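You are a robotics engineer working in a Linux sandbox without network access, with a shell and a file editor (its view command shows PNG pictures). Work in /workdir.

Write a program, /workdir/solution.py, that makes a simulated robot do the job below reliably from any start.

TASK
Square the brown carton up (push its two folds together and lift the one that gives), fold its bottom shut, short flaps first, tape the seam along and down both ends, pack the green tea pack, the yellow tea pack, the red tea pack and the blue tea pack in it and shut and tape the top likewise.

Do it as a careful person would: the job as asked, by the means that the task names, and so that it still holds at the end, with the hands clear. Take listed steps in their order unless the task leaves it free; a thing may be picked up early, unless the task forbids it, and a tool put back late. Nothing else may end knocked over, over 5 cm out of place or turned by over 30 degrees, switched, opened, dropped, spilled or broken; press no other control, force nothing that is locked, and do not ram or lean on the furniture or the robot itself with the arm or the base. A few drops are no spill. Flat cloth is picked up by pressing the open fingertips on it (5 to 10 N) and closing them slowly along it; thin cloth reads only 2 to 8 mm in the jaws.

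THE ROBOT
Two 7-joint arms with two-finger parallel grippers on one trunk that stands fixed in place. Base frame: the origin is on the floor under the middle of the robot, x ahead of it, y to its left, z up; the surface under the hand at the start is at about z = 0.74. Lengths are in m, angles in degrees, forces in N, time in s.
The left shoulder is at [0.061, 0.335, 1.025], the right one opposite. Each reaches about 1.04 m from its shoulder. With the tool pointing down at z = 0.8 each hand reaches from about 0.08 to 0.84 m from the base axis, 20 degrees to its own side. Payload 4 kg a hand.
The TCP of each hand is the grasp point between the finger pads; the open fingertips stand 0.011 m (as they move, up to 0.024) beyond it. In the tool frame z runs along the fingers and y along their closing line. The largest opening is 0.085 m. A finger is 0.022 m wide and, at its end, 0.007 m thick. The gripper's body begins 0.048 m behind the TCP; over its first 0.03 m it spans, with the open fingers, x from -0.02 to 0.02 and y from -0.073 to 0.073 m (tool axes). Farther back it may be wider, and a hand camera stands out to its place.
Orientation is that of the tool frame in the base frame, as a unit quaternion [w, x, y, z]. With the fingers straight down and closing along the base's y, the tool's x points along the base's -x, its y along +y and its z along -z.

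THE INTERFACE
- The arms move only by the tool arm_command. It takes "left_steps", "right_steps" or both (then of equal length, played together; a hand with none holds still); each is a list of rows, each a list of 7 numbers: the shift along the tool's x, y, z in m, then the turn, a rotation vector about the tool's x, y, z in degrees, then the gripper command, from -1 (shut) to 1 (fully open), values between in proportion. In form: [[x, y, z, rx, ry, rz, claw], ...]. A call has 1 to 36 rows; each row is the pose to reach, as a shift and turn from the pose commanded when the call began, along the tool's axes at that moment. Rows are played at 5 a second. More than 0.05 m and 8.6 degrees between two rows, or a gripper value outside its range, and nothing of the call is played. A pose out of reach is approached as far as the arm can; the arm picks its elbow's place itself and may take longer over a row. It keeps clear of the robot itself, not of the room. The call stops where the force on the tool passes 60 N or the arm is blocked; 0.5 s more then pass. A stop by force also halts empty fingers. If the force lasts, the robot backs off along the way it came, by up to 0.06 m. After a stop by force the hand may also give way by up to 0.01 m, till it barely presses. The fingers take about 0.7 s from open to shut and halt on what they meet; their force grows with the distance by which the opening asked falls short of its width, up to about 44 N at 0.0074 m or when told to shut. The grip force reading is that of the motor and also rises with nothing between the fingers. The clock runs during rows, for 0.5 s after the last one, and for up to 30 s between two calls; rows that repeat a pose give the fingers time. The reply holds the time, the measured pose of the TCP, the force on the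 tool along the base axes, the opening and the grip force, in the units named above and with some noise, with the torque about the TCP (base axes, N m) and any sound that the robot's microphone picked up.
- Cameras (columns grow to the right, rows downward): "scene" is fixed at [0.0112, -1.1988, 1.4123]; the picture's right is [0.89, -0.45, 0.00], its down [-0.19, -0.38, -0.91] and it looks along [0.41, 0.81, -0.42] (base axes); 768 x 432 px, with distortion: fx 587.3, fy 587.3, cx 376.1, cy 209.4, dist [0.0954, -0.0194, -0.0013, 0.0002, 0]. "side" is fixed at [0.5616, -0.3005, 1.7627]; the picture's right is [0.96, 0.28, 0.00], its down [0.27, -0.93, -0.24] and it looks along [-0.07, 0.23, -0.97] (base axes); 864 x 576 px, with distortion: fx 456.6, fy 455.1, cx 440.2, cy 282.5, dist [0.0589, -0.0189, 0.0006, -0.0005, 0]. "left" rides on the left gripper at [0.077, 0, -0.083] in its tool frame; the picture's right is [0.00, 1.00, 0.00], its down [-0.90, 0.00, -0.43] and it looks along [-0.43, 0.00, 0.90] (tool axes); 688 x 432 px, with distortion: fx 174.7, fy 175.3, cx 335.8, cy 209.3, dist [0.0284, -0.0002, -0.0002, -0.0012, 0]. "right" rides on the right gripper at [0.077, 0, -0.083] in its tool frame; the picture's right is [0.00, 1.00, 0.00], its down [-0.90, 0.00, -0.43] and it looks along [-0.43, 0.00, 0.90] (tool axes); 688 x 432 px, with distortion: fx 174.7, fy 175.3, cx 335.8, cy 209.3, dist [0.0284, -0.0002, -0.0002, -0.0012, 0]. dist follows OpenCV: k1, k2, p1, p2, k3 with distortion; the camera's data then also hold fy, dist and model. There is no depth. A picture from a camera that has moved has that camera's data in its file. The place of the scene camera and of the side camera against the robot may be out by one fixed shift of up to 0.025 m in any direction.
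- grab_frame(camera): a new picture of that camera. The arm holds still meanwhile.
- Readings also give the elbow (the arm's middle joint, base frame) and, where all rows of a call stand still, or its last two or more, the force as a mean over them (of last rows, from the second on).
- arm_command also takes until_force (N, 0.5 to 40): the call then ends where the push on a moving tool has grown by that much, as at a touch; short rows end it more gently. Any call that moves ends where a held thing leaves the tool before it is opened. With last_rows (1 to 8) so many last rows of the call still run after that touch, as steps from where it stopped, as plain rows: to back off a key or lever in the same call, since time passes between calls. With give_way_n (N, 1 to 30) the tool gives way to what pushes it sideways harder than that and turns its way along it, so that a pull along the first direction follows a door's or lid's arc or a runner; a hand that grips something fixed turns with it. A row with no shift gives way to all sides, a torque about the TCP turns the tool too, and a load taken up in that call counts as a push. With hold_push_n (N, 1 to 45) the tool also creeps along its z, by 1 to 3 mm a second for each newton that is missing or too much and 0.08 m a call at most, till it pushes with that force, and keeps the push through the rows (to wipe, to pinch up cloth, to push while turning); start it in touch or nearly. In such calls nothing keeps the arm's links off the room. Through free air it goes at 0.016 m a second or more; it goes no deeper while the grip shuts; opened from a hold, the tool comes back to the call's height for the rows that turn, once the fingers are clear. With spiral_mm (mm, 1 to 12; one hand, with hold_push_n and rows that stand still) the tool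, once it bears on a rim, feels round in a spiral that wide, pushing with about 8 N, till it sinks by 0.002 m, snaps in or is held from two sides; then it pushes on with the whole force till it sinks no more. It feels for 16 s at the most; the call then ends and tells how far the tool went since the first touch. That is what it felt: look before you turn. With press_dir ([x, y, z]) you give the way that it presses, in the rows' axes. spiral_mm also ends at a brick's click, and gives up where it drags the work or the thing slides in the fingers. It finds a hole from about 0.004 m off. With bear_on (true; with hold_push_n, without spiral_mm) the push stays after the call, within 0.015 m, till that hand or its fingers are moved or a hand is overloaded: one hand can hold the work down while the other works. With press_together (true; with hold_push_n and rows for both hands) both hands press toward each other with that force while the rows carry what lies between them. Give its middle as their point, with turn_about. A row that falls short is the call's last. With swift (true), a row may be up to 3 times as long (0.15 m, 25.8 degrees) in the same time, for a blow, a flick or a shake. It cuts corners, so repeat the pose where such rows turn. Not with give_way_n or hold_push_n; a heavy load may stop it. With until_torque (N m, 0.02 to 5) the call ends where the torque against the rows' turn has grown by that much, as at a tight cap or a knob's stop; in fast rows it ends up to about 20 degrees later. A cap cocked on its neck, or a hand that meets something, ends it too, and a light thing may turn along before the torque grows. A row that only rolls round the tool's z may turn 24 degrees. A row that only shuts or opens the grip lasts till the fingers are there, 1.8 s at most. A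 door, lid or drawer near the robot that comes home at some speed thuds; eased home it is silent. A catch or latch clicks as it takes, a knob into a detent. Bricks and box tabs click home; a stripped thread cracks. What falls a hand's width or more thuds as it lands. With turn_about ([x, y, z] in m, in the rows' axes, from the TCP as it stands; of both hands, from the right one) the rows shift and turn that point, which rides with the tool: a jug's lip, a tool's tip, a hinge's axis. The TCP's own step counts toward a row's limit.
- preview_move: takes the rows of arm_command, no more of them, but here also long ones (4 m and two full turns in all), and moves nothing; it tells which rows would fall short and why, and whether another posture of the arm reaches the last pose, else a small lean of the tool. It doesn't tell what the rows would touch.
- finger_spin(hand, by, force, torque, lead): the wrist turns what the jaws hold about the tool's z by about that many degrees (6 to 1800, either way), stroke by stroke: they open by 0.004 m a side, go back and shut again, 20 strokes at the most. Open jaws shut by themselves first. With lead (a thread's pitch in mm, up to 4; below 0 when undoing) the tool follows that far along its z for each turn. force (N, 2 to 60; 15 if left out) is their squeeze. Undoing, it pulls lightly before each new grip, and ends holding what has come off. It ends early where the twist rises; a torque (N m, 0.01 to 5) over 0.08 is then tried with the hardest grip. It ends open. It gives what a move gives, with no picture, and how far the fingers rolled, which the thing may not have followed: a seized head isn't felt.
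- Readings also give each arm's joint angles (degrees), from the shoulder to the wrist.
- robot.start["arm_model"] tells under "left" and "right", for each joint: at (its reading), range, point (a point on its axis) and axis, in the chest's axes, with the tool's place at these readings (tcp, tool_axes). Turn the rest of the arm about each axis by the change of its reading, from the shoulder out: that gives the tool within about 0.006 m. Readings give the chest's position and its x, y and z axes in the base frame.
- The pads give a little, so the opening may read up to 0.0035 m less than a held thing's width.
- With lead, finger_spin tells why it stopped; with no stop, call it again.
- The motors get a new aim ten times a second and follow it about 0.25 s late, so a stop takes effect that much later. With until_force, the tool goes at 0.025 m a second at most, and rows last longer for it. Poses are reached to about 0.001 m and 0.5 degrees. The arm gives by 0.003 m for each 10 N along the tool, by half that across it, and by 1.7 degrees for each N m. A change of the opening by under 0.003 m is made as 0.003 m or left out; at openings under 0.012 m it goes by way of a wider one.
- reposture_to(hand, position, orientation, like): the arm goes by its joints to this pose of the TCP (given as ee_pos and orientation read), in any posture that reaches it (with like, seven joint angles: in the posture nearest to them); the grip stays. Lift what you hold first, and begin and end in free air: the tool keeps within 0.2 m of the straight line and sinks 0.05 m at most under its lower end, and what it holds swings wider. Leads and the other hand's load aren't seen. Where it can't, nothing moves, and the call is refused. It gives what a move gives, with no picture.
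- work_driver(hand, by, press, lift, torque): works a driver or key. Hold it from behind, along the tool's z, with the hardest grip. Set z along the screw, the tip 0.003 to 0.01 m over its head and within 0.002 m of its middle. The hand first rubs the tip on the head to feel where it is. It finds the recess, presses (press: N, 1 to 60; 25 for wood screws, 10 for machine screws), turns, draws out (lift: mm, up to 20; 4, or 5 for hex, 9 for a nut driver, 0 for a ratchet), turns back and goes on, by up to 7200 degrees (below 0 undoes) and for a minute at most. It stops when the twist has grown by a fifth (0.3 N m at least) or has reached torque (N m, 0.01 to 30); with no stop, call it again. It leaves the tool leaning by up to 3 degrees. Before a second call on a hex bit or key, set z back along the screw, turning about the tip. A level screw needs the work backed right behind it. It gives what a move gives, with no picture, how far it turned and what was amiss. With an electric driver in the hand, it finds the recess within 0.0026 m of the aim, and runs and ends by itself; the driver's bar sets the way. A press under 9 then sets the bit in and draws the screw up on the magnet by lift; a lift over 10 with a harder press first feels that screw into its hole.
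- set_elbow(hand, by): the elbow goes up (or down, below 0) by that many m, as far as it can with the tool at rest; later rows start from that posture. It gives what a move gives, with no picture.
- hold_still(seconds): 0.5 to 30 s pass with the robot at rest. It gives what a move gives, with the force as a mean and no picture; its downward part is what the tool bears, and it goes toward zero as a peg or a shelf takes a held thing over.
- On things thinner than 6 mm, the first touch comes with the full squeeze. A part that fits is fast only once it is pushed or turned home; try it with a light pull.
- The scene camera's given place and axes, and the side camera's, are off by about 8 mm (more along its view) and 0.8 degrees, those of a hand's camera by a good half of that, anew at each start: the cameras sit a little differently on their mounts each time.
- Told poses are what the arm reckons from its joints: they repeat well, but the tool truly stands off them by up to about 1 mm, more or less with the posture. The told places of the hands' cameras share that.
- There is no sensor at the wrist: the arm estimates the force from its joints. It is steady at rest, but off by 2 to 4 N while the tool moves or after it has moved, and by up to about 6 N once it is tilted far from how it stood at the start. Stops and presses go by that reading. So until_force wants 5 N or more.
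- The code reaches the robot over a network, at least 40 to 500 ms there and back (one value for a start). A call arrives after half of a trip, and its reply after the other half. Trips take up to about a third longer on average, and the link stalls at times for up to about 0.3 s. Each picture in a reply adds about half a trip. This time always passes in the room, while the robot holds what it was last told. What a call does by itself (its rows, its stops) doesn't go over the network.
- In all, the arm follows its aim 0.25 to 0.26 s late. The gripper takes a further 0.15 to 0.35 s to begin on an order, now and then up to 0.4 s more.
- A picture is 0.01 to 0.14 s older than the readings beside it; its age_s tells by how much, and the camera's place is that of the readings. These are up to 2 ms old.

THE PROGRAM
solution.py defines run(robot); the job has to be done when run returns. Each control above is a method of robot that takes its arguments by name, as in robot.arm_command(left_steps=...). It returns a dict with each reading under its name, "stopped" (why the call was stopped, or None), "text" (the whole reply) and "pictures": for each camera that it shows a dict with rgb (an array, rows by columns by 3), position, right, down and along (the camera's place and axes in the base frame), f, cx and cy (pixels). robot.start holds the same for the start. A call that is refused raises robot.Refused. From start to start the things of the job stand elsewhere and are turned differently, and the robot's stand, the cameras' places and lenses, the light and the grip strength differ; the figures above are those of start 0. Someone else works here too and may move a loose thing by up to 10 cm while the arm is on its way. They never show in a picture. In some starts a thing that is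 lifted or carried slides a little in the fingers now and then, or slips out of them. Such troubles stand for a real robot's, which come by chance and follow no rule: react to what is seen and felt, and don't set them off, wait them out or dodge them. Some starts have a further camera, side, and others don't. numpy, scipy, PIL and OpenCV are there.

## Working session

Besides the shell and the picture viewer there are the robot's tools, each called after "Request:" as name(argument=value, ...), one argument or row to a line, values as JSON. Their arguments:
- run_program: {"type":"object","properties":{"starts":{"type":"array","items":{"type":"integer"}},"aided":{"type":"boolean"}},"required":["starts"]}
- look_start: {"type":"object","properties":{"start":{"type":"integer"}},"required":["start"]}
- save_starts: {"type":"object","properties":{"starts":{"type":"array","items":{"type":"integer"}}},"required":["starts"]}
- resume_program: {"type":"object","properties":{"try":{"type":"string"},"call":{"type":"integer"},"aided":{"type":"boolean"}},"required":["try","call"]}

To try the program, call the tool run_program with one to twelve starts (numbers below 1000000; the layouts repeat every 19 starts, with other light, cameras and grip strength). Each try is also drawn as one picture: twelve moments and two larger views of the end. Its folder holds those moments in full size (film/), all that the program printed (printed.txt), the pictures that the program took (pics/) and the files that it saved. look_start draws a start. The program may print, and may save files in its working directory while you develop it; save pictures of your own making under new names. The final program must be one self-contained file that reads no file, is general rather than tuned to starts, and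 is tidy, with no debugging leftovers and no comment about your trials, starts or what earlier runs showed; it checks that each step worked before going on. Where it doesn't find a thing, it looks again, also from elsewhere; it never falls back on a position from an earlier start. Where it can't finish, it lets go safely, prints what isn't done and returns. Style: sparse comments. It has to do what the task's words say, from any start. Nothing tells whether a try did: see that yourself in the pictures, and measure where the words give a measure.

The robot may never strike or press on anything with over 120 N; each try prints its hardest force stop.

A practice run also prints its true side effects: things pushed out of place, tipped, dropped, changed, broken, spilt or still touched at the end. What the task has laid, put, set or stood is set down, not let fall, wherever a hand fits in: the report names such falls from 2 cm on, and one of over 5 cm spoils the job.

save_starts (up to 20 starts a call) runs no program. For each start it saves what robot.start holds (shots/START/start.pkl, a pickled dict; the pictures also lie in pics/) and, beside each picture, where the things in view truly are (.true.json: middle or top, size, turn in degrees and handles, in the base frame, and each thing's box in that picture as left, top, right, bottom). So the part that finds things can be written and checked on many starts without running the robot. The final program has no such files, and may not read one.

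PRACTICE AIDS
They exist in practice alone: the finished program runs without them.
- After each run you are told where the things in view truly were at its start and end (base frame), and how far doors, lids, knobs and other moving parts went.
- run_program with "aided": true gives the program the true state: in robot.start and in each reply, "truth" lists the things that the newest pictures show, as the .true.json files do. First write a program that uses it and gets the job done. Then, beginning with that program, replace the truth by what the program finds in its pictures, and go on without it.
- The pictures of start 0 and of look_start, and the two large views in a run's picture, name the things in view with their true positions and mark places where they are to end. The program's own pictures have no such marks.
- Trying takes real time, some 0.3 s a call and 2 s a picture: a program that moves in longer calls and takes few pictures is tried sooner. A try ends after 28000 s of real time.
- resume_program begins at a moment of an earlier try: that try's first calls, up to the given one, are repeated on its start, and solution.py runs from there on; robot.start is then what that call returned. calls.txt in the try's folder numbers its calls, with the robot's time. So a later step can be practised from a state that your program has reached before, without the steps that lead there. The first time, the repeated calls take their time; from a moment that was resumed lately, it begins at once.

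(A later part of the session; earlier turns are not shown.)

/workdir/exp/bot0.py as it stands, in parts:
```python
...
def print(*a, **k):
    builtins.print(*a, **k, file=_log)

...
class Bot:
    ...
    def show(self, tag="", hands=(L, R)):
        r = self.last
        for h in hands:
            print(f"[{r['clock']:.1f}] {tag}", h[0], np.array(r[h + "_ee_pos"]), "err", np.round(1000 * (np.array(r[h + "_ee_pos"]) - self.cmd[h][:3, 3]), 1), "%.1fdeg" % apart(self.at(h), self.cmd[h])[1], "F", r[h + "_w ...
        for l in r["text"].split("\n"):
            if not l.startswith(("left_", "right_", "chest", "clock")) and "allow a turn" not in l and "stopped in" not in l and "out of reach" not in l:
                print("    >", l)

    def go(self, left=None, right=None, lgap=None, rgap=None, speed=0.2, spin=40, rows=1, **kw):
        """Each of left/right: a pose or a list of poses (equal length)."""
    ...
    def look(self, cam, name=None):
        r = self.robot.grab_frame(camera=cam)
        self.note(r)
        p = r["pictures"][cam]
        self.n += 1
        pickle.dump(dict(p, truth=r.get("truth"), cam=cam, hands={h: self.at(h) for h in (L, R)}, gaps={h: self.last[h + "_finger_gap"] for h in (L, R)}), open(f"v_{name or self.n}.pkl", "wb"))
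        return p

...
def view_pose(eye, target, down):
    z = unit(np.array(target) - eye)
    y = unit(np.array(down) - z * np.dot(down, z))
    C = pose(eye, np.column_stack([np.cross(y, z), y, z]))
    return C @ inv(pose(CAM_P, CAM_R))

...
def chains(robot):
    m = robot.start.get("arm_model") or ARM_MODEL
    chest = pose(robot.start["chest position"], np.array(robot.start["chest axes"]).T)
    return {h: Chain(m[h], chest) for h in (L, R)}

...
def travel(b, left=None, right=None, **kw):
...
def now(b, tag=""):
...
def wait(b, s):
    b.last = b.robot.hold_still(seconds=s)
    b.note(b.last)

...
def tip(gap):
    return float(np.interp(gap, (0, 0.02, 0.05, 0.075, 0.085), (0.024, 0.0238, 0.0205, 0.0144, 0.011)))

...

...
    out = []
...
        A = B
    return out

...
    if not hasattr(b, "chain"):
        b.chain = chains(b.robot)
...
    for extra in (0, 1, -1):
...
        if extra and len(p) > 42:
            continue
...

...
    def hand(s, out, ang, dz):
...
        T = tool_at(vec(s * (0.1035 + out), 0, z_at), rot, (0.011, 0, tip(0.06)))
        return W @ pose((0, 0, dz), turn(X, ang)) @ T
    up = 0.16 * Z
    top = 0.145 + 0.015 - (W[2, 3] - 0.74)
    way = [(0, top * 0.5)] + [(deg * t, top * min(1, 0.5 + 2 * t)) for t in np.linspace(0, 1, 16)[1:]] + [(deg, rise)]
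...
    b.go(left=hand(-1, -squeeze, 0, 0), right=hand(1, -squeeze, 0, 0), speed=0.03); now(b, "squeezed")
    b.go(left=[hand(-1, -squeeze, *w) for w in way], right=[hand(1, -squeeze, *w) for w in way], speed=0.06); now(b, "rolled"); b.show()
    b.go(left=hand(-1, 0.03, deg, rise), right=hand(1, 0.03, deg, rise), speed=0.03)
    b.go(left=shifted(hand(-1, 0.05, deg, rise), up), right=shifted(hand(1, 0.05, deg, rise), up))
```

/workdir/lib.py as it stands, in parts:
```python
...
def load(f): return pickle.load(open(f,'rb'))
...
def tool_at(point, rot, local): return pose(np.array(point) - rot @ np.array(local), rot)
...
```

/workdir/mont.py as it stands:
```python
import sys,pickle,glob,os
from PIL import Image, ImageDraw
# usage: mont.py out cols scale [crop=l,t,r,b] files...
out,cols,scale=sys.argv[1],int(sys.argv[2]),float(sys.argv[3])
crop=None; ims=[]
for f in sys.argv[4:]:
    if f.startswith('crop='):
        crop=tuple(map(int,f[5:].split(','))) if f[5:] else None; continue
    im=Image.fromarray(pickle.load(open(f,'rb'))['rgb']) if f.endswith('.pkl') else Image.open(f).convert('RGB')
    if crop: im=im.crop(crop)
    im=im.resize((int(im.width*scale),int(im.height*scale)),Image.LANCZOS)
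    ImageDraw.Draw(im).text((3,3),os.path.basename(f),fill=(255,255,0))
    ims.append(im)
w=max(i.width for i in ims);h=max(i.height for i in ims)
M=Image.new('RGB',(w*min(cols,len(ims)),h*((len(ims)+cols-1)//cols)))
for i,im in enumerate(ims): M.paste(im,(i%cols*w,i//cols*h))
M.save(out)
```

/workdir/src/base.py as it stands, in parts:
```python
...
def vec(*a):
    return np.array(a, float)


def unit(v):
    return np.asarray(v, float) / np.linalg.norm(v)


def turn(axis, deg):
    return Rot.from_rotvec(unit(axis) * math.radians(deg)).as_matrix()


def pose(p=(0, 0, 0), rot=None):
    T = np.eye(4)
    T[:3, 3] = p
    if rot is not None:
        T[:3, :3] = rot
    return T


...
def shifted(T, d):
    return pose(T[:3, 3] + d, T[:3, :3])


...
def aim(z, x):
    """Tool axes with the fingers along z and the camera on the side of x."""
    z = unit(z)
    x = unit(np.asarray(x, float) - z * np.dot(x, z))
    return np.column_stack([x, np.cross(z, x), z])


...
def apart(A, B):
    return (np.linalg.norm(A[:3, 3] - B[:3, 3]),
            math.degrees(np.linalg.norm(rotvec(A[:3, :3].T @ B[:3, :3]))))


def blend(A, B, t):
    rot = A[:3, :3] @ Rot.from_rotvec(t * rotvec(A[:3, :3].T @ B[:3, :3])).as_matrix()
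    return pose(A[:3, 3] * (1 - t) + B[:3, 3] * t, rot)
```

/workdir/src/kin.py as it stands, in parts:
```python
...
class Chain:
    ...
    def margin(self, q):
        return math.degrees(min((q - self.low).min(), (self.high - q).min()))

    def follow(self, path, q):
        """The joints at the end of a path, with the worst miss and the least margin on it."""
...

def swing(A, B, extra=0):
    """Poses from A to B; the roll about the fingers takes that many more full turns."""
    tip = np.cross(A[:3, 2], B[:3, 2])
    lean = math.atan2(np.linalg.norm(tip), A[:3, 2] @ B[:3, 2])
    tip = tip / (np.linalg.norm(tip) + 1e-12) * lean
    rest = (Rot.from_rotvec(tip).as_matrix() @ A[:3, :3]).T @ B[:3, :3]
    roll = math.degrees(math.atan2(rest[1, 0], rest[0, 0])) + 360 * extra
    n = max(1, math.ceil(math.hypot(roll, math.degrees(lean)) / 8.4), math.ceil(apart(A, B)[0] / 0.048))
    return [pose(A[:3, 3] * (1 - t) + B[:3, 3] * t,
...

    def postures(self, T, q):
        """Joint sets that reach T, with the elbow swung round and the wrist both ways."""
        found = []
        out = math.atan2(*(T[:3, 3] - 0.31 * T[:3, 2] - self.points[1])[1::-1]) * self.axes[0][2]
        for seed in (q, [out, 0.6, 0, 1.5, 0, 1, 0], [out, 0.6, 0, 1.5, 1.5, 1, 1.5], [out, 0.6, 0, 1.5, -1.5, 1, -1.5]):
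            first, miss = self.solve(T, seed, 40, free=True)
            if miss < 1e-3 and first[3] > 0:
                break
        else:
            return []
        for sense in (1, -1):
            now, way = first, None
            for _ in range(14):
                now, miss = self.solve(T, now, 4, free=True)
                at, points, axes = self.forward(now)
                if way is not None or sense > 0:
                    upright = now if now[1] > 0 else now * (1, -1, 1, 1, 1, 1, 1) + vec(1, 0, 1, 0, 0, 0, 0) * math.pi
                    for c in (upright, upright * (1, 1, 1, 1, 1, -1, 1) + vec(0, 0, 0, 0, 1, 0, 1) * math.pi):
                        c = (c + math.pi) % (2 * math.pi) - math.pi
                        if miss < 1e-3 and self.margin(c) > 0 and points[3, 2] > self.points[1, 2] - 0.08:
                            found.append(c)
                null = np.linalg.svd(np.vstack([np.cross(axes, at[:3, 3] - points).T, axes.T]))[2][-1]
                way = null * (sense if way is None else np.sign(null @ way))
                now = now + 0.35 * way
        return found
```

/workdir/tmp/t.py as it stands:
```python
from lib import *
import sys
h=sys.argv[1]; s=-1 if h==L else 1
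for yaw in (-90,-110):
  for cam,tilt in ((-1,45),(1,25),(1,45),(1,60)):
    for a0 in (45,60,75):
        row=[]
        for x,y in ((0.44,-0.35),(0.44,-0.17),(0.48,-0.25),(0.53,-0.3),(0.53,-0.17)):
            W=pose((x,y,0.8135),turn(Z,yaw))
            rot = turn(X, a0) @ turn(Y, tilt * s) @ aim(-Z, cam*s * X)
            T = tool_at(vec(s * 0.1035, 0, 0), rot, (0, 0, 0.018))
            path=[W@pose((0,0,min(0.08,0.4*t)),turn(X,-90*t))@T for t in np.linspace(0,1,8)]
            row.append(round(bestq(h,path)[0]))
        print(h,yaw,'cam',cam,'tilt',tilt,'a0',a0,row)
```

```bash
cd /workdir && python3 - <<'E'
s=open('src/kin.py').read()
i=s.index('def swing'); j=s.index('    def postures')
s=s[:i].rstrip('\n')+'\n\n'+s[j:].rstrip('\n')+'\n\n\n'+s[i:j].rstrip('\n')+'\n'
open('src/kin.py','w').write(s)
E
time (./py tmp/t.py left > tmp/l.txt & ./py tmp/t.py right > tmp/r.txt; wait); paste tmp/l.txt tmp/r.txt; ls runs/010_start18 runs/010_start18/*/ | head -60
```

```text
left -90 cam -1 tilt 45 a0 45 [32, 8, 22, 33, 21]	right -90 cam -1 tilt 45 a0 45 [4, 9, 12, -1, 14]
left -90 cam -1 tilt 45 a0 60 [30, 5, 19, 32, 17]	right -90 cam -1 tilt 45 a0 60 [16, 6, 21, 12, 18]
left -90 cam -1 tilt 45 a0 75 [28, 2, 17, 30, 15]	right -90 cam -1 tilt 45 a0 75 [23, 3, 18, 22, 16]
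left -90 cam 1 tilt 25 a0 45 [-1, 14, 15, -1, 3]	right -90 cam 1 tilt 25 a0 45 [4, -1, 5, -1, 2]
left -90 cam 1 tilt 25 a0 60 [32, 10, 27, -1, 19]	right -90 cam 1 tilt 25 a0 60 [10, -1, -1, 12, 0]
left -90 cam 1 tilt 25 a0 75 [39, 8, 24, 36, 17]	right -90 cam 1 tilt 25 a0 75 [10, -1, -1, 11, -1]
left -90 cam 1 tilt 45 a0 45 [32, 7, 22, 33, 21]	right -90 cam 1 tilt 45 a0 45 [4, 9, 12, -1, 14]
left -90 cam 1 tilt 45 a0 60 [31, 5, 20, 32, 17]	right -90 cam 1 tilt 45 a0 60 [17, 5, 21, 12, 18]
left -90 cam 1 tilt 45 a0 75 [28, 2, 17, 30, 15]	right -90 cam 1 tilt 45 a0 75 [29, 3, 19, 27, 16]
left -90 cam 1 tilt 60 a0 45 [32, 12, 25, 38, 27]	right -90 cam 1 tilt 60 a0 45 [7, 23, 19, 3, 24]
left -90 cam 1 tilt 60 a0 60 [29, 9, 23, 36, 25]	right -90 cam 1 tilt 60 a0 60 [16, 21, 28, 15, 31]
left -90 cam 1 tilt 60 a0 75 [27, 7, 20, 33, 22]	right -90 cam 1 tilt 60 a0 75 [24, 18, 32, 25, 31]
left -110 cam -1 tilt 45 a0 45 [-1, 19, -1, -1, -1]	right -110 cam -1 tilt 45 a0 45 [13, -1, 1, 13, -1]
left -110 cam -1 tilt 45 a0 60 [13, 19, 23, -1, 8]	right -110 cam -1 tilt 45 a0 60 [11, -1, -1, 10, -1]
left -110 cam -1 tilt 45 a0 75 [35, 17, 30, 14, 33]	right -110 cam -1 tilt 45 a0 75 [8, -1, -1, 7, -1]
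left -110 cam 1 tilt 25 a0 45 [-1, -1, -1, -1, -1]	right -110 cam 1 tilt 25 a0 45 [-1, -1, -1, -1, -1]
left -110 cam 1 tilt 25 a0 60 [-1, 11, -1, -1, -1]	right -110 cam 1 tilt 25 a0 60 [-1, -1, -1, -1, -1]
left -110 cam 1 tilt 25 a0 75 [5, 9, 24, -1, 22]	right -110 cam 1 tilt 25 a0 75 [-1, -1, -1, -1, -1]
left -110 cam 1 tilt 45 a0 45 [-1, 19, -1, -1, -1]	right -110 cam 1 tilt 45 a0 45 [13, -1, 1, 13, -1]
left -110 cam 1 tilt 45 a0 60 [13, 19, 23, -1, 8]	right -110 cam 1 tilt 45 a0 60 [10, -1, -1, 8, -1]
left -110 cam 1 tilt 45 a0 75 [35, 17, 30, 14, 33]	right -110 cam 1 tilt 45 a0 75 [8, -1, -1, 7, -1]
left -110 cam 1 tilt 60 a0 45 [24, 35, 26, -1, 7]	right -110 cam 1 tilt 60 a0 45 [27, -1, 15, 28, 11]
left -110 cam 1 tilt 60 a0 60 [38, 32, 33, -1, 27]	right -110 cam 1 tilt 60 a0 60 [25, -1, 12, 25, 8]
left -110 cam 1 tilt 60 a0 75 [43, 29, 41, 33, 34]	right -110 cam 1 tilt 60 a0 75 [23, -1, 10, 22, 5]
runs/010_start18:
calls.txt
film
film.png
log.txt
pics
printed.txt
solution.py
v_000side.pkl
v_001side.pkl
v_002scene.pkl
v_003side.pkl
v_004scene.pkl
v_005side.pkl
v_006scene.pkl
v_007side.pkl
v_008scene.pkl

runs/010_start18/film/:
00_0s.png
01_8s.png
02_15s.png
03_30s.png
04_30s.png
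05_36s.png
06_38s.png
07_43s.png
08_44s.png
09_64s.png
10_65s.png
11_65s.png

runs/010_start18/pics/:
000_left.json
000_left.png
000_right.json
000_right.png
000_scene.json
000_scene.png
000_side.json
000_side.png
010_side.json
010_side.png
016_side.json
016_side.png
017_scene.json
017_scene.png
023_side.json
023_side.png
024_scene.json
024_scene.png
029_side.json
029_side.png
030_scene.json
030_scene.png
041_side.json
041_side.png
042_scene.json
042_scene.png
real	0m15.597s
user	0m26.205s
sys	0m0.143s
```

View /workdir/start0/pics/000_side.png

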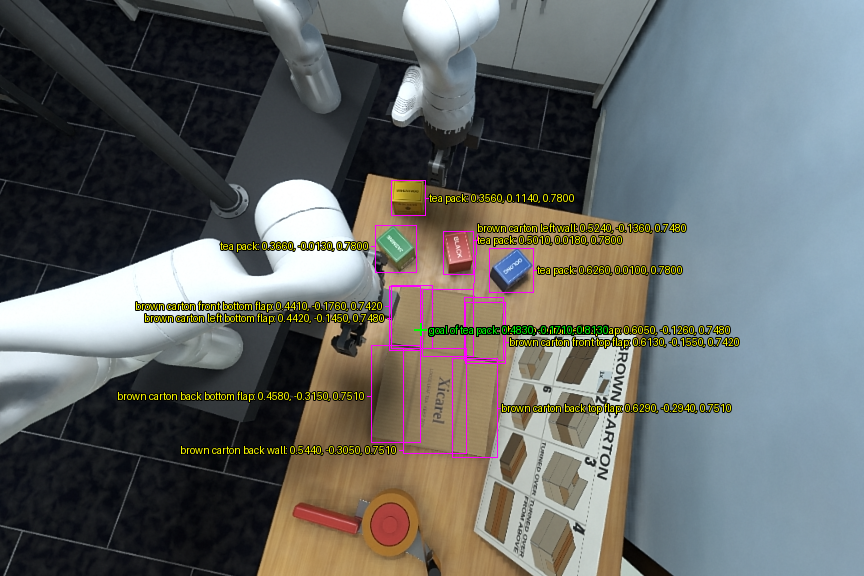

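View /workdir/start0/pics/000_scene.png

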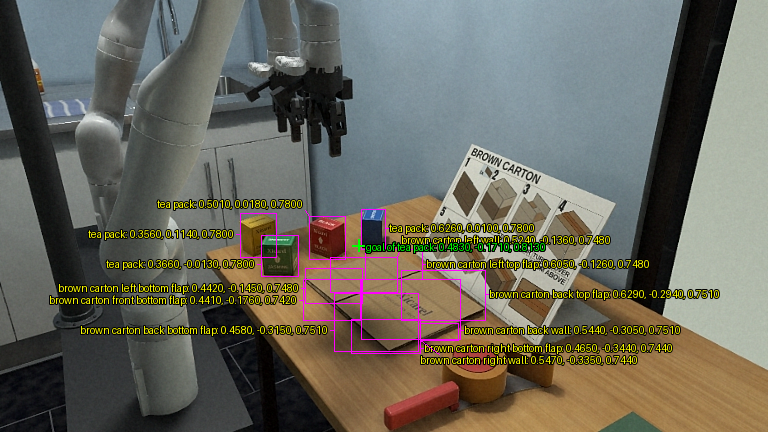

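```bash
cd /workdir && python3 - <<'E'
s=open('exp/bot0.py').read()
i=s.index('def roll(')
s=s[:i]+'''
def dense(A, way):
    out = []
    for B in way:
        d, a = apart(A, B)
        n = max(1, math.ceil(d / 0.05), math.ceil(a / 12))
        out += [blend(A, B, (k + 1) / n) for k in range(n)]
        A = B
    return out

def prepare(b, h, way, gap=None):
    """Bring hand h to way[0] in a posture that can follow the way."""
    if not hasattr(b, "chain"):
        b.chain = chains(b.robot)
    ch = b.chain[h]
    path = dense(way[0], way[1:])
    q0 = np.radians(b.last[h + "_joint angles"])
    kw = {h[0] + "gap": gap}
    best = (-1, None)
    for extra in (0, 1, -1):
        p = swing(b.cmd[h], way[0], extra)
        if extra and len(p) > 42:
            continue
        q, worst, least = ch.follow(p + path, q0)
        if worst < 1e-3 and least > best[0]:
            best = (least, p)
    print("  prepare", h, "direct margin %.0f" % best[0])
    if best[0] < 6:
        alt = (best[0] + 2, None)
        for q in ch.postures(way[0], q0):
            if ch.margin(q) > alt[0]:
                e, w, m = ch.follow(path, q)
                m = min(m, ch.margin(q))
                if w < 1e-3 and m > alt[0]:
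                    alt = (m, q)
        if alt[1] is not None:
            print("  reposture", h, "%.0f" % alt[0], np.round(np.degrees(alt[1])))
            x, y, z, w = Rot.from_matrix(way[0][:3, :3]).as_quat()
            b.last = b.robot.reposture_to(hand=h, position=list(map(float, way[0][:3, 3])), orientation=[w, x, y, z], like=list(map(float, np.degrees(alt[1]))))
            b.cmd[h] = way[0]
            b.show("repost", (h,))
            if gap is not None:
                b.go(**kw)
            return
    b.go(**{h: best[1] or swing(b.cmd[h], way[0])}, speed=0.249, spin=42.9, **kw)

def roll(b, W, deg, a0, rise, z_at=0.0, squeeze=0.007, tilt=58):
    def hand(s, out, ang, dz):
        rot = turn(X, a0) @ turn(Y, tilt * s) @ aim(-Z, -s * X)
        T = tool_at(vec(s * (0.1035 + out), 0, z_at), rot, (0.011, 0, tip(0.06)))
        return W @ pose((0, 0, dz), turn(X, ang)) @ T
    up = 0.16 * Z
    top = 0.145 + 0.015 - (W[2, 3] - 0.74)
    way = [(0, top * 0.5)] + [(deg * t, top * min(1, 0.5 + 2 * t)) for t in np.linspace(0, 1, 16)[1:]] + [(deg, rise)]
    for h, s in ((L, -1), (R, 1)):
        prepare(b, h, [shifted(hand(s, 0.04, 0, 0), up), hand(s, 0.04, 0, 0)] + [hand(s, 0, *w) for w in way], 0.06)
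    b.go(left=[hand(-1, 0.04, 0, 0), hand(-1, 0.015, 0, 0)], right=[hand(1, 0.04, 0, 0), hand(1, 0.015, 0, 0)]); b.show()
    b.go(left=hand(-1, -squeeze, 0, 0), right=hand(1, -squeeze, 0, 0), speed=0.03); now(b, "squeezed")
    b.go(left=[hand(-1, -squeeze, *w) for w in way], right=[hand(1, -squeeze, *w) for w in way], speed=0.06); now(b, "rolled"); b.show()
    b.go(left=hand(-1, 0.03, deg, rise), right=hand(1, 0.03, deg, rise), speed=0.03)
    b.go(left=shifted(hand(-1, 0.05, deg, rise), up), right=shifted(hand(1, 0.05, deg, rise), up))
'''
s=s.replace("(0.011, 0, tip(0.06)))\n        return W @ pose((0, 0, dz)","(-0.011, 0, tip(0.06)))\n        return W @ pose((0, 0, dz)") if False else s
open('exp/bot0.py','w').write(s)
E
./py - <<'E'
from lib import *
for s in (-1,1):
    rot = turn(Y, 58 * s) @ aim(-Z, -s * X); print(rot)
E
cat runs/011_start18/log.txt | cut -c1-200 | head -30
```

```text
[[ 0.5299  0.      0.848 ]
 [ 0.     -1.      0.    ]
 [ 0.848   0.     -0.5299]]
[[-0.5299  0.     -0.848 ]
 [ 0.      1.      0.    ]
 [ 0.848   0.     -0.5299]]
  STATE  1 rw=90 rtf=-0 rbf=-0 lw=90 ltf=-0 lbf=-0 bw=90 btf=0 bbf=0 @[0.477, -0.285, 0.742] yaw -98.0 tilt 0
  box [ 0.4768 -0.2839  0.8138] x [-0.1443 -0.9895  0.0003] top [ 0.9895 -0.1443 -0.    ] fit 0.0006
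  plan left [  1.  43. -51. 121.   0. -33.  99.] miss 0.0001
  plan right [ -44.   32.   22.  124.  -72.   84. -139.] miss 0.0001
[75.1]  l [ 0.4922 -0.1506  0.8163] err [ 0.1  0.1 -0.3] 0.2deg F [0.2, -3.4, 0.3] T [0.13, 0.39, 0.13] gap 0.0601 0.1 q [ 10.  68. -42. 118.   8. -53. 106.]
[75.1]  r [ 0.4525 -0.4158  0.8165] err [-0.9  0.2 -0.1] 0.4deg F [0.5, -2.1, -1.9] T [0.34, -0.13, 0.31] gap 0.0601 0.0 q [ -44.   57.   16.  127.  -85.   79. -112.]
[76.3] squeezed rw=90.4 rtf=-0.0 rbf=-0.0 lw=90.4 ltf=-0.0 lbf=-0.0 fbf=0.0 btf=0.0 bbf=0.0 @[0.478, -0.285, 0.742] yaw -99.0 tilt 0 F [1.0, 7.8, 2.5] [-0.9, -13.2, -2.1]
  cut:  ['right hand out of reach, approached as far as the arm can: row 12 (row 12: joint 6, 7 at its end (1 is at the shoulder); short by 0.001 m and 4.0 degrees)']
[79.8] rolled rw=91.3 rtf=-0.0 rbf=-0.0 lw=91.3 ltf=-0.0 lbf=-0.0 fbf=0.0 btf=0.0 bbf=0.0 @[0.426, -0.277, 0.85] yaw -99.0 tilt 46 F [1.3, 9.5, -0.5] [-0.9, -12.6, -2.3]
[79.8]  l [ 0.4983 -0.1602  0.9041] err [0. 0. 0.] 0.0deg F [1.3, 9.5, -0.5] T [0.29, -0.21, -0.27] gap 0.0609 2.7 q [  9.  50. -41.  89. -19.  25.  86.]
[79.8]  r [ 0.4573 -0.406   0.9055] err [0. 0. 0.] 0.0deg F [-0.9, -12.6, -2.3] T [0.09, 0.23, 0.2] gap 0.0609 2.9 q [   3.   61.   80.  109.  -72.  117. -176.]
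  cut:  ['right hand out of reach, approached as far as the arm can: row 1 (row 1: joint 6, 7 at its end (1 is at the shoulder); short by 0.004 m and 5.0 degrees)']
  cut:  ['right hand out of reach, approached as far as the arm can: row 1 (row 1: joint 6, 7 at its end (1 is at the shoulder); short by 0.022 m and 7.0 degrees)']
  STATE  3 rw=91 rtf=-0 rbf=-0 lw=91 ltf=-0 lbf=-0 fbf=0 bw=89 btf=0 bbf=0 @[0.441, -0.27, 0.834] yaw -98.0 tilt 33
  box [ 0.4789 -0.2784  0.894 ] x [-0.147  -0.9866 -0.0713] top [ 0.8358 -0.0853 -0.5423] fit 0.0006
  plan left [ 29.  34.   2.  75. -50.  64. -88.] miss 0.0000
  plan right [-28.  28.  19.  88. -42.  97. -45.] miss 0.0002
[91.5] 45 rw=86.1 rtf=-0.0 rbf=-0.0 lw=86.1 ltf=0.0 lbf=0.3 ftf=1.2 btf=0.1 bbf=0.3 @[0.391, -0.262, 0.742] yaw -117.0 tilt 0 F [0.1, -2.7, 0.0] [-0.7, 0.9, -1.8]
[94.3] 90 rw=86.1 rtf=-0.0 rbf=-0.0 lw=86.1 ltf=0.0 lbf=0.3 ftf=1.2 btf=0.1 bbf=0.3 @[0.391, -0.262, 0.742] yaw -117.0 tilt 0 F [0.5, -2.0, -1.2] [0.2, -1.0, 0.9]
  STATE  5 rw=86 rtf=-0 rbf=-0 lw=86 ltf=0 lbf=0 ftf=1 bw=94 btf=0 bbf=0 @[0.391, -0.262, 0.742] yaw -117.0 tilt 0
[97.5] 20 rw=86.1 rtf=-0.0 rbf=-0.0 lw=86.1 ltf=0.0 lbf=0.3 ftf=1.2 btf=0.1 bbf=0.3 @[0.391, -0.262, 0.742] yaw -117.0 tilt 0 F [1.2, -4.5, -0.3] [-0.1, 0.0, -1.8]
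[100.2] rest rw=86.1 rtf=-0.0 rbf=-0.0 lw=86.1 ltf=0.0 lbf=0.3 ftf=1.2 btf=0.1 bbf=0.3 @[0.391, -0.262, 0.742] yaw -117.0 tilt 0 F [1.2, -4.1, 0.0] [-0.2, 0.0, -1.7]
[102.9] 90 rw=86.1 rtf=-0.0 rbf=-0.0 lw=86.1 ltf=0.0 lbf=0.3 ftf=1.2 btf=0.1 bbf=0.3 @[0.391, -0.262, 0.742] yaw -117.0 tilt 0 F [-1.2, -1.3, -0.5] [0.2, -0.1, -1.9]
[121.2] 20 rw=86.1 rtf=-0.0 rbf=-0.0 lw=86.1 ltf=0.0 lbf=0.3 ftf=1.2 btf=0.1 bbf=0.3 @[0.391, -0.262, 0.742] yaw -117.0 tilt 0 F [0.6, -2.1, 0.4] [0.3, -0.1, -1.5]
[124.2] 100 rw=86.1 rtf=-0.0 rbf=-0.0 lw=86.1 ltf=0.0 lbf=0.3 ftf=1.2 btf=0.1 bbf=0.3 @[0.391, -0.262, 0.742] yaw -117.0 tilt 0 F [1.0, -1.4, 1.5] [0.0, -0.4, -2.3]
[125.2] 110 rw=86.1 rtf=-0.0 rbf=-0.0 lw=86.1 ltf=0.0 lbf=0.3 ftf=1.2 btf=0.1 bbf=0.3 @[0.391, -0.262, 0.742] yaw -117.0 tilt 0 F [1.0, -2.1, 0.0] [-1.0, -0.9, -2.2]
[126.2] 120 rw=86.1 rtf=-0.0 rbf=-0.0 lw=86.1 ltf=0.0 lbf=0.3 ftf=1.2 btf=0.1 bbf=0.3 @[0.391, -0.262, 0.742] yaw -117.0 tilt 0 F [0.3, -1.7, -1.3] [-0.6, 0.9, -1.9]
[127.3] 130 rw=86.1 rtf=-0.0 rbf=-0.0 lw=86.1 ltf=0.0 lbf=0.3 ftf=1.2 btf=0.1 bbf=0.3 @[0.391, -0.262, 0.742] yaw -117.0 tilt 0 F [-0.2, -2.3, -0.8] [-0.2, -0.1, -0.7]
[128.4] 140 rw=86.1 rtf=-0.0 rbf=-0.0 lw=86.1 ltf=0.0 lbf=0.3 ftf=1.2 btf=0.1 bbf=0.3 @[0.391, -0.262, 0.742] yaw -117.0 tilt 0 F [-0.8, -1.2, -0.1] [1.4, 0.4, -1.4]
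[128.4]  l [ 0.4871 -0.216   0.9321] err [-1.3 -1.1  1.1] 0.5deg F [-0.8, -1.2, -0.1] T [0.13, -0.21, -0.02] gap 0.0399 0.0 q [  53.   55.   16.   42.  -22.   79. -123.]
```

```bash
cd /workdir && ./mk exp/e7.py
```

```text
(no output)
```

Request:
resume_program(
  try="010_start18",
  call=34,
  aided=true,
)

```text
start 18: the program ran to its end; ended at 149 s after 34 calls; force stops 0; side effects: none; picture: runs/012_start18/film.png
truly, at the start (base frame, m): brown carton middle [0.495, -0.165, 0.742], turned -99.0 degrees; tea pack middle [0.347, 0.006, 0.78], turned -178.0 degrees; brown carton inside top [0.451, -0.158, 0.813], turned -99.0 degrees; tea pack middle [0.53, 0.144, 0.78], turned -96.0 degrees; tea pack middle [0.633, 0.176, 0.78], turned -82.0 degrees; tea pack middle [0.605, 0.039, 0.78], turned 132.0 degrees; brown carton left bottom flap middle [0.418, -0.123, 0.748], turned to 0.0 degrees (shut 90.0, open 0.0); brown carton front bottom flap middle [0.409, -0.152, 0.742], turned to 0.0 degrees (shut 90.0, open 0.0); brown carton left wall middle [0.499, -0.135, 0.748], turned to 2.0 degrees (shut 90.0, open 0.0); brown carton back bottom flap middle [0.388, -0.29, 0.751], turned to 0.0 degrees (shut 90.0, open 0.0); brown carton back wall middle [0.473, -0.303, 0.751], turned to 178.0 degrees (shut 90.0, open 0.0); brown carton left top flap middle [0.581, -0.148, 0.748], turned to 0.0 degrees (shut 90.0, open 0.0); brown carton front top flap middle [0.58, -0.179, 0.742], turned to 0.0 degrees (shut 90.0, open 0.0); brown carton back top flap middle [0.558, -0.317, 0.751], turned to 0.0 degrees (shut 90.0, open 0.0)
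truly, at the end (base frame, m): brown carton middle [0.404, -0.274, 0.861], turned -98.0 degrees; tea pack middle [0.347, 0.006, 0.78], turned -178.0 degrees; brown carton inside top [0.475, -0.284, 0.906], turned -98.0 degrees; tea pack middle [0.53, 0.144, 0.78], turned -96.0 degrees; tea pack middle [0.633, 0.176, 0.78], turned -82.0 degrees; tea pack middle [0.605, 0.039, 0.78], turned 132.0 degrees; brown carton left bottom flap middle [0.484, -0.217, 0.919], turned to 73.3 degrees (shut 90.0, open 0.0); brown carton right bottom flap middle [0.466, -0.352, 0.919], turned to 72.8 degrees (shut 90.0, open 0.0); brown carton back bottom flap middle [0.546, -0.294, 0.948], turned to 0.0 degrees (shut 90.0, open 0.0); brown carton front bottom flap middle [0.404, -0.274, 0.948], turned to 0.0 degrees (shut 90.0, open 0.0); brown carton left wall middle [0.489, -0.183, 0.861], turned to 89.6 degrees (shut 90.0, open 0.0); brown carton right wall middle [0.461, -0.385, 0.861], turned to 89.6 degrees (shut 90.0, open 0.0); brown carton back wall middle [0.546, -0.294, 0.861], turned to 90.4 degrees (shut 90.0, open 0.0); brown carton left top flap middle [0.489, -0.183, 0.779], turned to -0.0 degrees (shut 90.0, open 0.0); brown carton right top flap middle [0.461, -0.385, 0.779], turned to -0.0 degrees (shut 90.0, open 0.0); brown carton back top flap middle [0.546, -0.294, 0.775], turned to 0.9 degrees (shut 90.0, open 0.0)
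truly, parts that move: brown carton left bottom flap turns from 90 (shut) to 0 (open) degrees: 0 at the start, 0 to 138.5 on the way, 73.3 at the end; brown carton front bottom flap turns from 90 (shut) to 0 (open) degrees: 0 at the start, 0 to 0 on the way, 0 at the end; brown carton left wall turns from 90 (shut) to 0 (open) degrees: 2 at the start, 2 to 90.7 on the way, 89.6 at the end; brown carton back bottom flap turns from 90 (shut) to 0 (open) degrees: 0 at the start, 0 to 0 on the way, 0 at the end; brown carton back wall turns from 90 (shut) to 0 (open) degrees: 178 at the start, 89.3 to 178 on the way, 90.4 at the end; brown carton left top flap turns from 90 (shut) to 0 (open) degrees: 0 at the start, 0 to 0 on the way, -0 at the end; brown carton front top flap turns from 90 (shut) to 0 (open) degrees: 0 at the start, 0 to 1 on the way, 1 at the end; brown carton back top flap turns from 90 (shut) to 0 (open) degrees: 0 at the start, 0 to 1.4 on the way, 0.9 at the end
```

```bash
cd /workdir && ./lg 190
```

```text
/workdir/runs/012_start18
  STATE  1 rw=90 lw=90 bw=90 @[0.477, -0.285, 0.742] yaw -98.0 tilt 0
  box [ 0.4768 -0.2839  0.8137] x [-0.1444 -0.9895  0.0004] top [ 0.9895 -0.1443  0.0006] fit 0.0006
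  prepare left direct margin 28
  prepare right direct margin -1
  reposture right 27 [-101.   84.  -89.  110.   16.   47.  136.]
[75.6] repost r [ 0.4526 -0.447   0.9741] err [-0.3 -0.2  0.2] 0.3deg F [0.3, -0.8, -3.1] T [0.31, -0.08, 0.04] gap 0.05 0.1 q [-100.   84.  -90.  110.   16.   47.  136.]
[78.6]  l [ 0.4964 -0.146   0.8134] err [-0.4 -0.3 -0.5] 0.3deg F [0.6, -3.5, 1.6] T [0.25, 0.24, -0.09] gap 0.0596 0.0 q [ -7.  84. -57. 112.  25. -34. 117.]
[78.6]  r [ 0.4565 -0.4219  0.8141] err [0.  0.2 0.2] 0.3deg F [0.8, -1.8, -3.1] T [0.49, -0.14, 0.2] gap 0.0601 0.0 q [-99. 100. -74. 111.  29.  39. 145.]
[80.1] squeezed rw=89.8 lw=89.8 @[0.479, -0.285, 0.742] yaw -98.0 tilt 0 F [0.6, 9.4, 2.8] [-1.8, -13.2, -3.6]
[85.3] rolled rw=90.7 lw=90.7 @[0.408, -0.274, 0.862] yaw -99.0 tilt 90 F [1.7, 8.5, 3.5] [-3.4, -13.9, -2.0]
[85.3]  l [ 0.4987 -0.1607  0.8635] err [ 4.8  6.8 -0.4] 0.3deg F [1.7, 8.5, 3.5] T [0.31, -0.12, -0.39] gap 0.0609 2.6 q [  3.  75. -50.  65. -19.  56.  67.]
[85.3]  r [ 0.4594 -0.4076  0.8632] err [-0.6 -7.2 -0.7] 0.5deg F [-3.4, -13.9, -2.0] T [0.29, 0.12, -0.03] gap 0.0611 4.1 q [-63.  74. -55.  77.   1.  85.  80.]
  STATE  3 rw=90 lw=90 bw=90 @[0.405, -0.274, 0.861] yaw -98.0 tilt 90
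  box [ 0.476  -0.284   0.8613] x [-0.1369 -0.9906 -0.    ] top [ 0.0003  0.     -1.    ] fit 0.0007
  plan left [ 21.  36. -12.  79. -43.  55. -90.] miss 0.0000
  plan right [-52.  31. -17.  89. -30.  85. -53.] miss 0.0000
[98.4] 45 rw=90.4 rbf=43.2 lw=90.4 lbf=43.4 @[0.405, -0.275, 0.861] yaw -98.0 tilt 90 F [1.0, 1.5, 1.5] [-1.2, -5.1, -0.1]
[101.1] 90 rw=90.3 rbf=87.8 lw=90.3 lbf=86.8 @[0.405, -0.275, 0.861] yaw -98.0 tilt 90 F [-0.6, 1.3, 3.0] [0.5, -1.6, 3.2]
  STATE  5 rw=90 rbf=88 lw=90 lbf=87 ftf=1 bw=90 @[0.405, -0.275, 0.861] yaw -98.0 tilt 90
[104.2] 20 rw=90.2 rbf=45.1 lw=90.2 lbf=44.9 @[0.405, -0.275, 0.861] yaw -98.0 tilt 90 F [2.0, -3.3, 0.3] [-0.1, 0.9, -0.7]
[106.8] rest rw=90.2 rbf=45.1 lw=90.2 lbf=44.9 @[0.405, -0.275, 0.861] yaw -98.0 tilt 90 F [0.8, -3.5, 0.7] [-0.3, 0.8, -0.7]
[109.6] 90 rw=90.1 rbf=87.9 lw=90.1 lbf=88.0 @[0.405, -0.275, 0.861] yaw -98.0 tilt 90 F [-0.7, -0.1, 0.4] [-0.1, -3.0, 2.2]
[127.9] 20 rw=90.0 rbf=51.6 lw=90.0 lbf=51.3 ftf=1.0 @[0.405, -0.274, 0.861] yaw -98.0 tilt 90 F [0.7, -2.6, -0.8] [-0.1, 0.1, -1.7]
[130.7] 100 rw=89.9 rbf=97.4 lw=89.9 lbf=98.2 btf=1.4 @[0.405, -0.275, 0.861] yaw -98.0 tilt 90 F [-0.7, -0.8, 4.9] [-0.1, -2.0, 2.9]
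[131.8] 110 rw=89.9 rbf=107.2 lw=89.9 lbf=107.2 btf=1.0 @[0.405, -0.275, 0.861] yaw -98.0 tilt 90 F [0.8, -0.8, 3.8] [0.5, -0.6, 2.2]
[132.8] 120 rw=89.9 rbf=117.0 lw=89.9 lbf=116.7 btf=1.1 @[0.405, -0.275, 0.861] yaw -98.0 tilt 90 F [0.7, -1.4, 4.1] [-0.3, 0.3, 3.5]
[133.8] 130 rw=89.9 rbf=126.9 lw=89.9 lbf=127.1 btf=1.0 @[0.405, -0.275, 0.861] yaw -98.0 tilt 90 F [-0.3, -3.8, 2.9] [-0.3, 1.7, 2.7]
[134.9] 140 rw=89.9 rbf=136.6 lw=89.9 lbf=138.5 @[0.404, -0.275, 0.861] yaw -98.0 tilt 90 F [-0.3, -3.1, 3.2] [0.5, 2.9, 0.4]
[134.9]  l [ 0.4844 -0.2206  0.8995] err [-0.4 -0.3  1.2] 0.4deg F [-0.3, -3.1, 3.2] T [0.21, -0.18, -0.05] gap 0.0399 0.5 q [  52.   56.   10.   45.  -17.   74. -125.]
[134.9]  r [ 0.4671 -0.3465  0.8994] err [-0.1  1.1  1.1] 0.3deg F [0.5, 2.9, 0.4] T [0.14, 0.07, 0.08] gap 0.0399 0.0 q [-19.  24. -12. 107.  -7.  49. -85.]
  STATE  7 rw=90 rbf=137 lw=90 lbf=138 bw=90 btf=1 @[0.404, -0.275, 0.861] yaw -98.0 tilt 90
[138.0] rest rw=89.6 rbf=72.8 lw=89.6 lbf=73.3 @[0.404, -0.274, 0.861] yaw -98.0 tilt 90 F [-0.6, -1.3, -1.3] [0.9, 0.6, -1.0]
[148.6] rest rw=89.6 rbf=72.8 lw=89.6 lbf=73.3 @[0.404, -0.274, 0.861] yaw -98.0 tilt 90 F [-0.4, -1.2, -0.9] [1.0, 0.5, -1.1]
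  STATE  9 rw=90 rbf=73 lw=90 lbf=73 bw=90 btf=1 @[0.404, -0.274, 0.861] yaw -98.0 tilt 90
```

```bash
cd /workdir && cut -c1-170 runs/010_start18/log.txt | sed -E "s/ [rlfb][tb]f=-?0(\.[0-9])?//g" | tail -32; python3 mont.py tmp/a.png 2 1.5 crop=230,130,630,430 last/v_005side.pkl last/v_009side.pkl  crop=200,50,600,350 last/v_004scene.pkl last/v_008scene.pkl
```

```text
  plan left [ 30.  44. -20.  61.  14.  78.  51.] miss 0.0000
  plan right [ -2.  19.  16. 102.  -6.  60. -79.] miss 0.0000
[10.8] 2 lw=2.1 @[0.497, -0.163, 0.742] yaw -99.0 tilt 0 F [1.4, 30.3, 8.0] [-4.7, -31.6, -2.2]
[14.9] 40 lw=40.2 @[0.491, -0.194, 0.742] yaw -99.0 tilt 0 F [0.4, 5.6, 0.9] [0.5, -5.1, -0.3]
  cut: stopped in row 5 (left hand): the held thing left the tool; the commanded pose is now the measured one []
[17.4] free lw=11.6 @[0.489, -0.198, 0.742] yaw -99.0 tilt 0 F [0.1, -0.6, -0.6] [-1.2, 1.6, -1.8]
  STATE  0 lw=12 bw=168 @[0.489, -0.198, 0.742] yaw -99.0 tilt 0
  plan left [ -7.  63. -53.  90.  -4.  30.  84.] miss 0.0001
  plan right [-35.  29. -10. 106. -18.  53.  28.] miss 0.0000
[23.9]  l [ 0.5072 -0.0829  0.76  ] err [-0.9 -0.5 -0.8] 0.2deg F [0.3, -2.9, 1.0] T [0.31, 0.07, -0.21] gap 0.0748 0.0 q [ -7.  73. -51.  90.   0.  23.  87.]
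[23.9]  r [ 0.4542 -0.4213  0.7836] err [-0.2  0.1 -0.4] 0.1deg F [0.3, 1.1, -1.6] T [-0.12, 0.05, 0.13] gap 0.0504 0.2 q [-35.  41. -11. 110. -20.  38.  34.]
[29.8] 95 lw=99.5 @[0.474, -0.298, 0.744] yaw -99.0 tilt 1 F [2.4, -1.7, 0.4] [-1.2, -4.1, -0.9]
  STATE  2 rw=100 lw=100 bw=80 @[0.474, -0.298, 0.744] yaw -99.0 tilt 1
[32.1] 97 rw=101.4 lw=101.4 @[0.475, -0.296, 0.742] yaw -99.0 tilt 0 F [3.0, 2.7, 0.1] [-1.5, -8.5, 3.1]
[34.1] left off rw=101.7 lw=101.7 @[0.474, -0.295, 0.742] yaw -98.0 tilt 0 F [0.8, -1.8, 0.0] [1.0, -0.5, 1.5]
[35.7] 110 rw=113.4 lw=113.4 @[0.475, -0.293, 0.742] yaw -98.0 tilt 0 F [0.7, -1.8, 0.1] [0.9, -0.5, -0.3]
[37.2] 120 rw=122.6 lw=122.6 @[0.475, -0.291, 0.742] yaw -98.0 tilt 0 F [0.5, -1.8, 0.1] [-2.4, 0.1, 1.2]
  STATE  4 rw=122 lw=122 bw=58 @[0.475, -0.291, 0.742] yaw -98.0 tilt 0
[39.1] 130 rw=132.5 lw=132.5 @[0.475, -0.291, 0.742] yaw -98.0 tilt 0 F [0.6, -1.9, 0.0] [1.4, -0.2, 0.8]
[41.2] 140 rw=135.0 lw=135.0 @[0.477, -0.287, 0.742] yaw -99.0 tilt 0 F [0.6, -1.9, 0.0] [-3.1, -5.7, 17.4]
[43.2] 150 rw=135.0 lw=135.0 @[0.48, -0.282, 0.742] yaw -99.0 tilt 0 F [0.6, -1.9, 0.0] [-9.9, -16.1, 51.6]
  STATE  6 rw=135 lw=135 bw=45 @[0.48, -0.282, 0.742] yaw -99.0 tilt 0
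[45.1] 140 rw=135.0 lw=135.0 @[0.48, -0.282, 0.742] yaw -98.0 tilt 0 F [0.6, -2.0, 0.0] [1.9, 1.9, 5.9]
  cut: stopped in row 4 (right hand): the held thing left the tool; the commanded pose is now the measured one []
[47.4] 130 rw=130.1 lw=130.1 @[0.476, -0.285, 0.742] yaw -98.0 tilt 0 F [0.5, -2.0, 0.0] [-0.9, 0.5, -2.1]
[49.0] 120 rw=119.5 lw=119.5 @[0.476, -0.285, 0.742] yaw -98.0 tilt 0 F [0.5, -2.0, 0.1] [-0.2, -0.8, -0.5]
[50.5] 110 rw=109.2 lw=109.2 @[0.477, -0.285, 0.742] yaw -98.0 tilt 0 F [0.4, -2.0, 0.2] [-1.2, 0.0, -2.2]
[52.0] 100 rw=99.9 lw=99.9 @[0.477, -0.285, 0.742] yaw -98.0 tilt 0 F [0.3, -2.5, 0.2] [-0.4, -0.8, -1.8]
[53.6] free rw=90.5 lw=90.5 @[0.477, -0.285, 0.742] yaw -98.0 tilt 0 F [0.4, -2.6, 0.1] [0.0, 0.7, -2.5]
[64.3] wait rw=90.5 lw=90.5 @[0.477, -0.285, 0.742] yaw -98.0 tilt 0 F [0.4, -2.7, 0.1] [-0.1, 0.6, -2.4]
  STATE  8 rw=90 lw=90 bw=90 @[0.477, -0.285, 0.742] yaw -98.0 tilt 0
```

View /workdir/tmp/a.png

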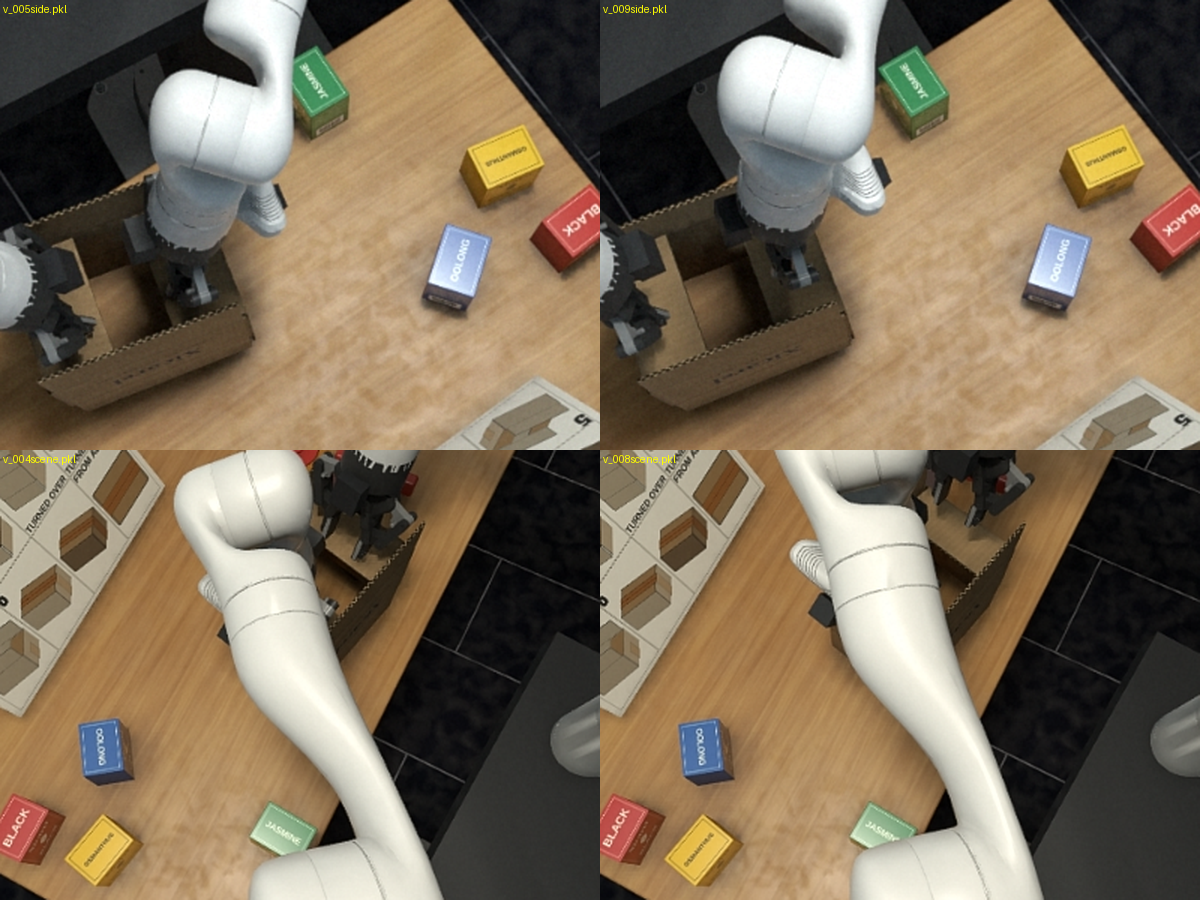

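```bash
cd /workdir
cat runs/012_start18/calls.txt | sed -n 34,70p | cut -c1-100; python3 - <<'E'
import json,glob
d=json.load(open(glob.glob('/workdir/shots/0/pics/*side*.true.json')[0]))
for t in (d if isinstance(d,list) else d.get('things',d)):
    if 'gun' in t['name']: print(t)
E
cat > exp/e8.py <<'E'

def gun_frame(b):
    t = b.truth["tape gun"]
    return pose((t["centre"][0], t["centre"][1], 0.769), turn(Z, t["yaw"])) @ pose((0.141, -0.049, 0))

def gun_at(p, way, lean):
    """Gun with its roller at p, travelling along way, the handle leaning that way."""
    side = np.cross(-Z, -way)
    return pose(p, turn(np.cross(Z, way), lean) @ np.column_stack([-Z, -way, side]))

def gun_say(b, tag=""):
    print("  GUN", tag, [t for t in b.last["truth"] if "tape" in t["name"]])

def run(robot):
    b = Bot(robot)
    G = gun_frame(b)
    beta = 45
    grip = pose((-0.2, 0.031, 0.0), turn(Y, -beta) @ aim(-Z, X))
    T = G @ grip
    back = T @ pose((0, 0, -0.07))
    way = unit(vec(-1, 0, 0))
    p0 = vec(0.58, -0.3, 0.753 + 0.011)
    use = [gun_at(p0 + 0.1 * Z, way, 0) @ grip, gun_at(p0, way, 20) @ grip, gun_at(p0 + 0.12 * way, way, 20) @ grip]
    prepare(b, R, [shifted(back, 0.15 * Z), back, T, shifted(T, 0.25 * Z)] + use, 0.06)
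    b.go(right=[back, T], speed=0.1); b.show("at", (R,))
    b.go(rgap=0.0); b.go(rgap=0.0); b.show("shut", (R,)); b.look("right", "a_right"); b.look("scene", "a_scene")
    b.go(right=shifted(T, 0.05 * Z), speed=0.05); wait(b, 1); b.show("lifted", (R,)); gun_say(b); b.look("right", "b_right"); b.look("scene", "b_scene")
    b.go(right=[shifted(T, 0.25 * Z), use[0]]); wait(b, 1); b.show("up", (R,)); gun_say(b); b.look("right", "c_right"); b.look("scene", "c_scene")
    travel(b, left=view_pose(vec(0.5, -0.05, 0.92), vec(0.52, -0.3, 0.76), -Z))
    b.look("left", "c_left")
E
./mk exp/e8.py
```

```text
34 64.7 s grab_frame
35 66.1 s arm_command
36 66.2 s grab_frame
37 66.5 s grab_frame
38 68.7 s arm_command
39 75.6 s reposture_to
40 76.8 s arm_command
41 78.6 s arm_command
42 80.1 s arm_command
43 85.3 s arm_command
44 87.4 s arm_command
45 89.2 s arm_command
46 89.3 s grab_frame
47 89.6 s grab_frame
48 94.2 s arm_command
49 98.4 s arm_command
50 101.1 s arm_command
51 101.2 s grab_frame
52 101.5 s grab_frame
53 104.2 s arm_command
54 106.8 s hold_still
55 109.6 s arm_command
56 125.2 s hold_still
57 127.9 s arm_command
58 130.7 s arm_command
59 131.8 s arm_command
60 132.8 s arm_command
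61 133.8 s arm_command
62 134.9 s arm_command
63 135.0 s grab_frame
64 135.3 s grab_frame
65 138.0 s arm_command
66 148.6 s hold_still
67 148.8 s grab_frame
68 149.0 s grab_frame
```

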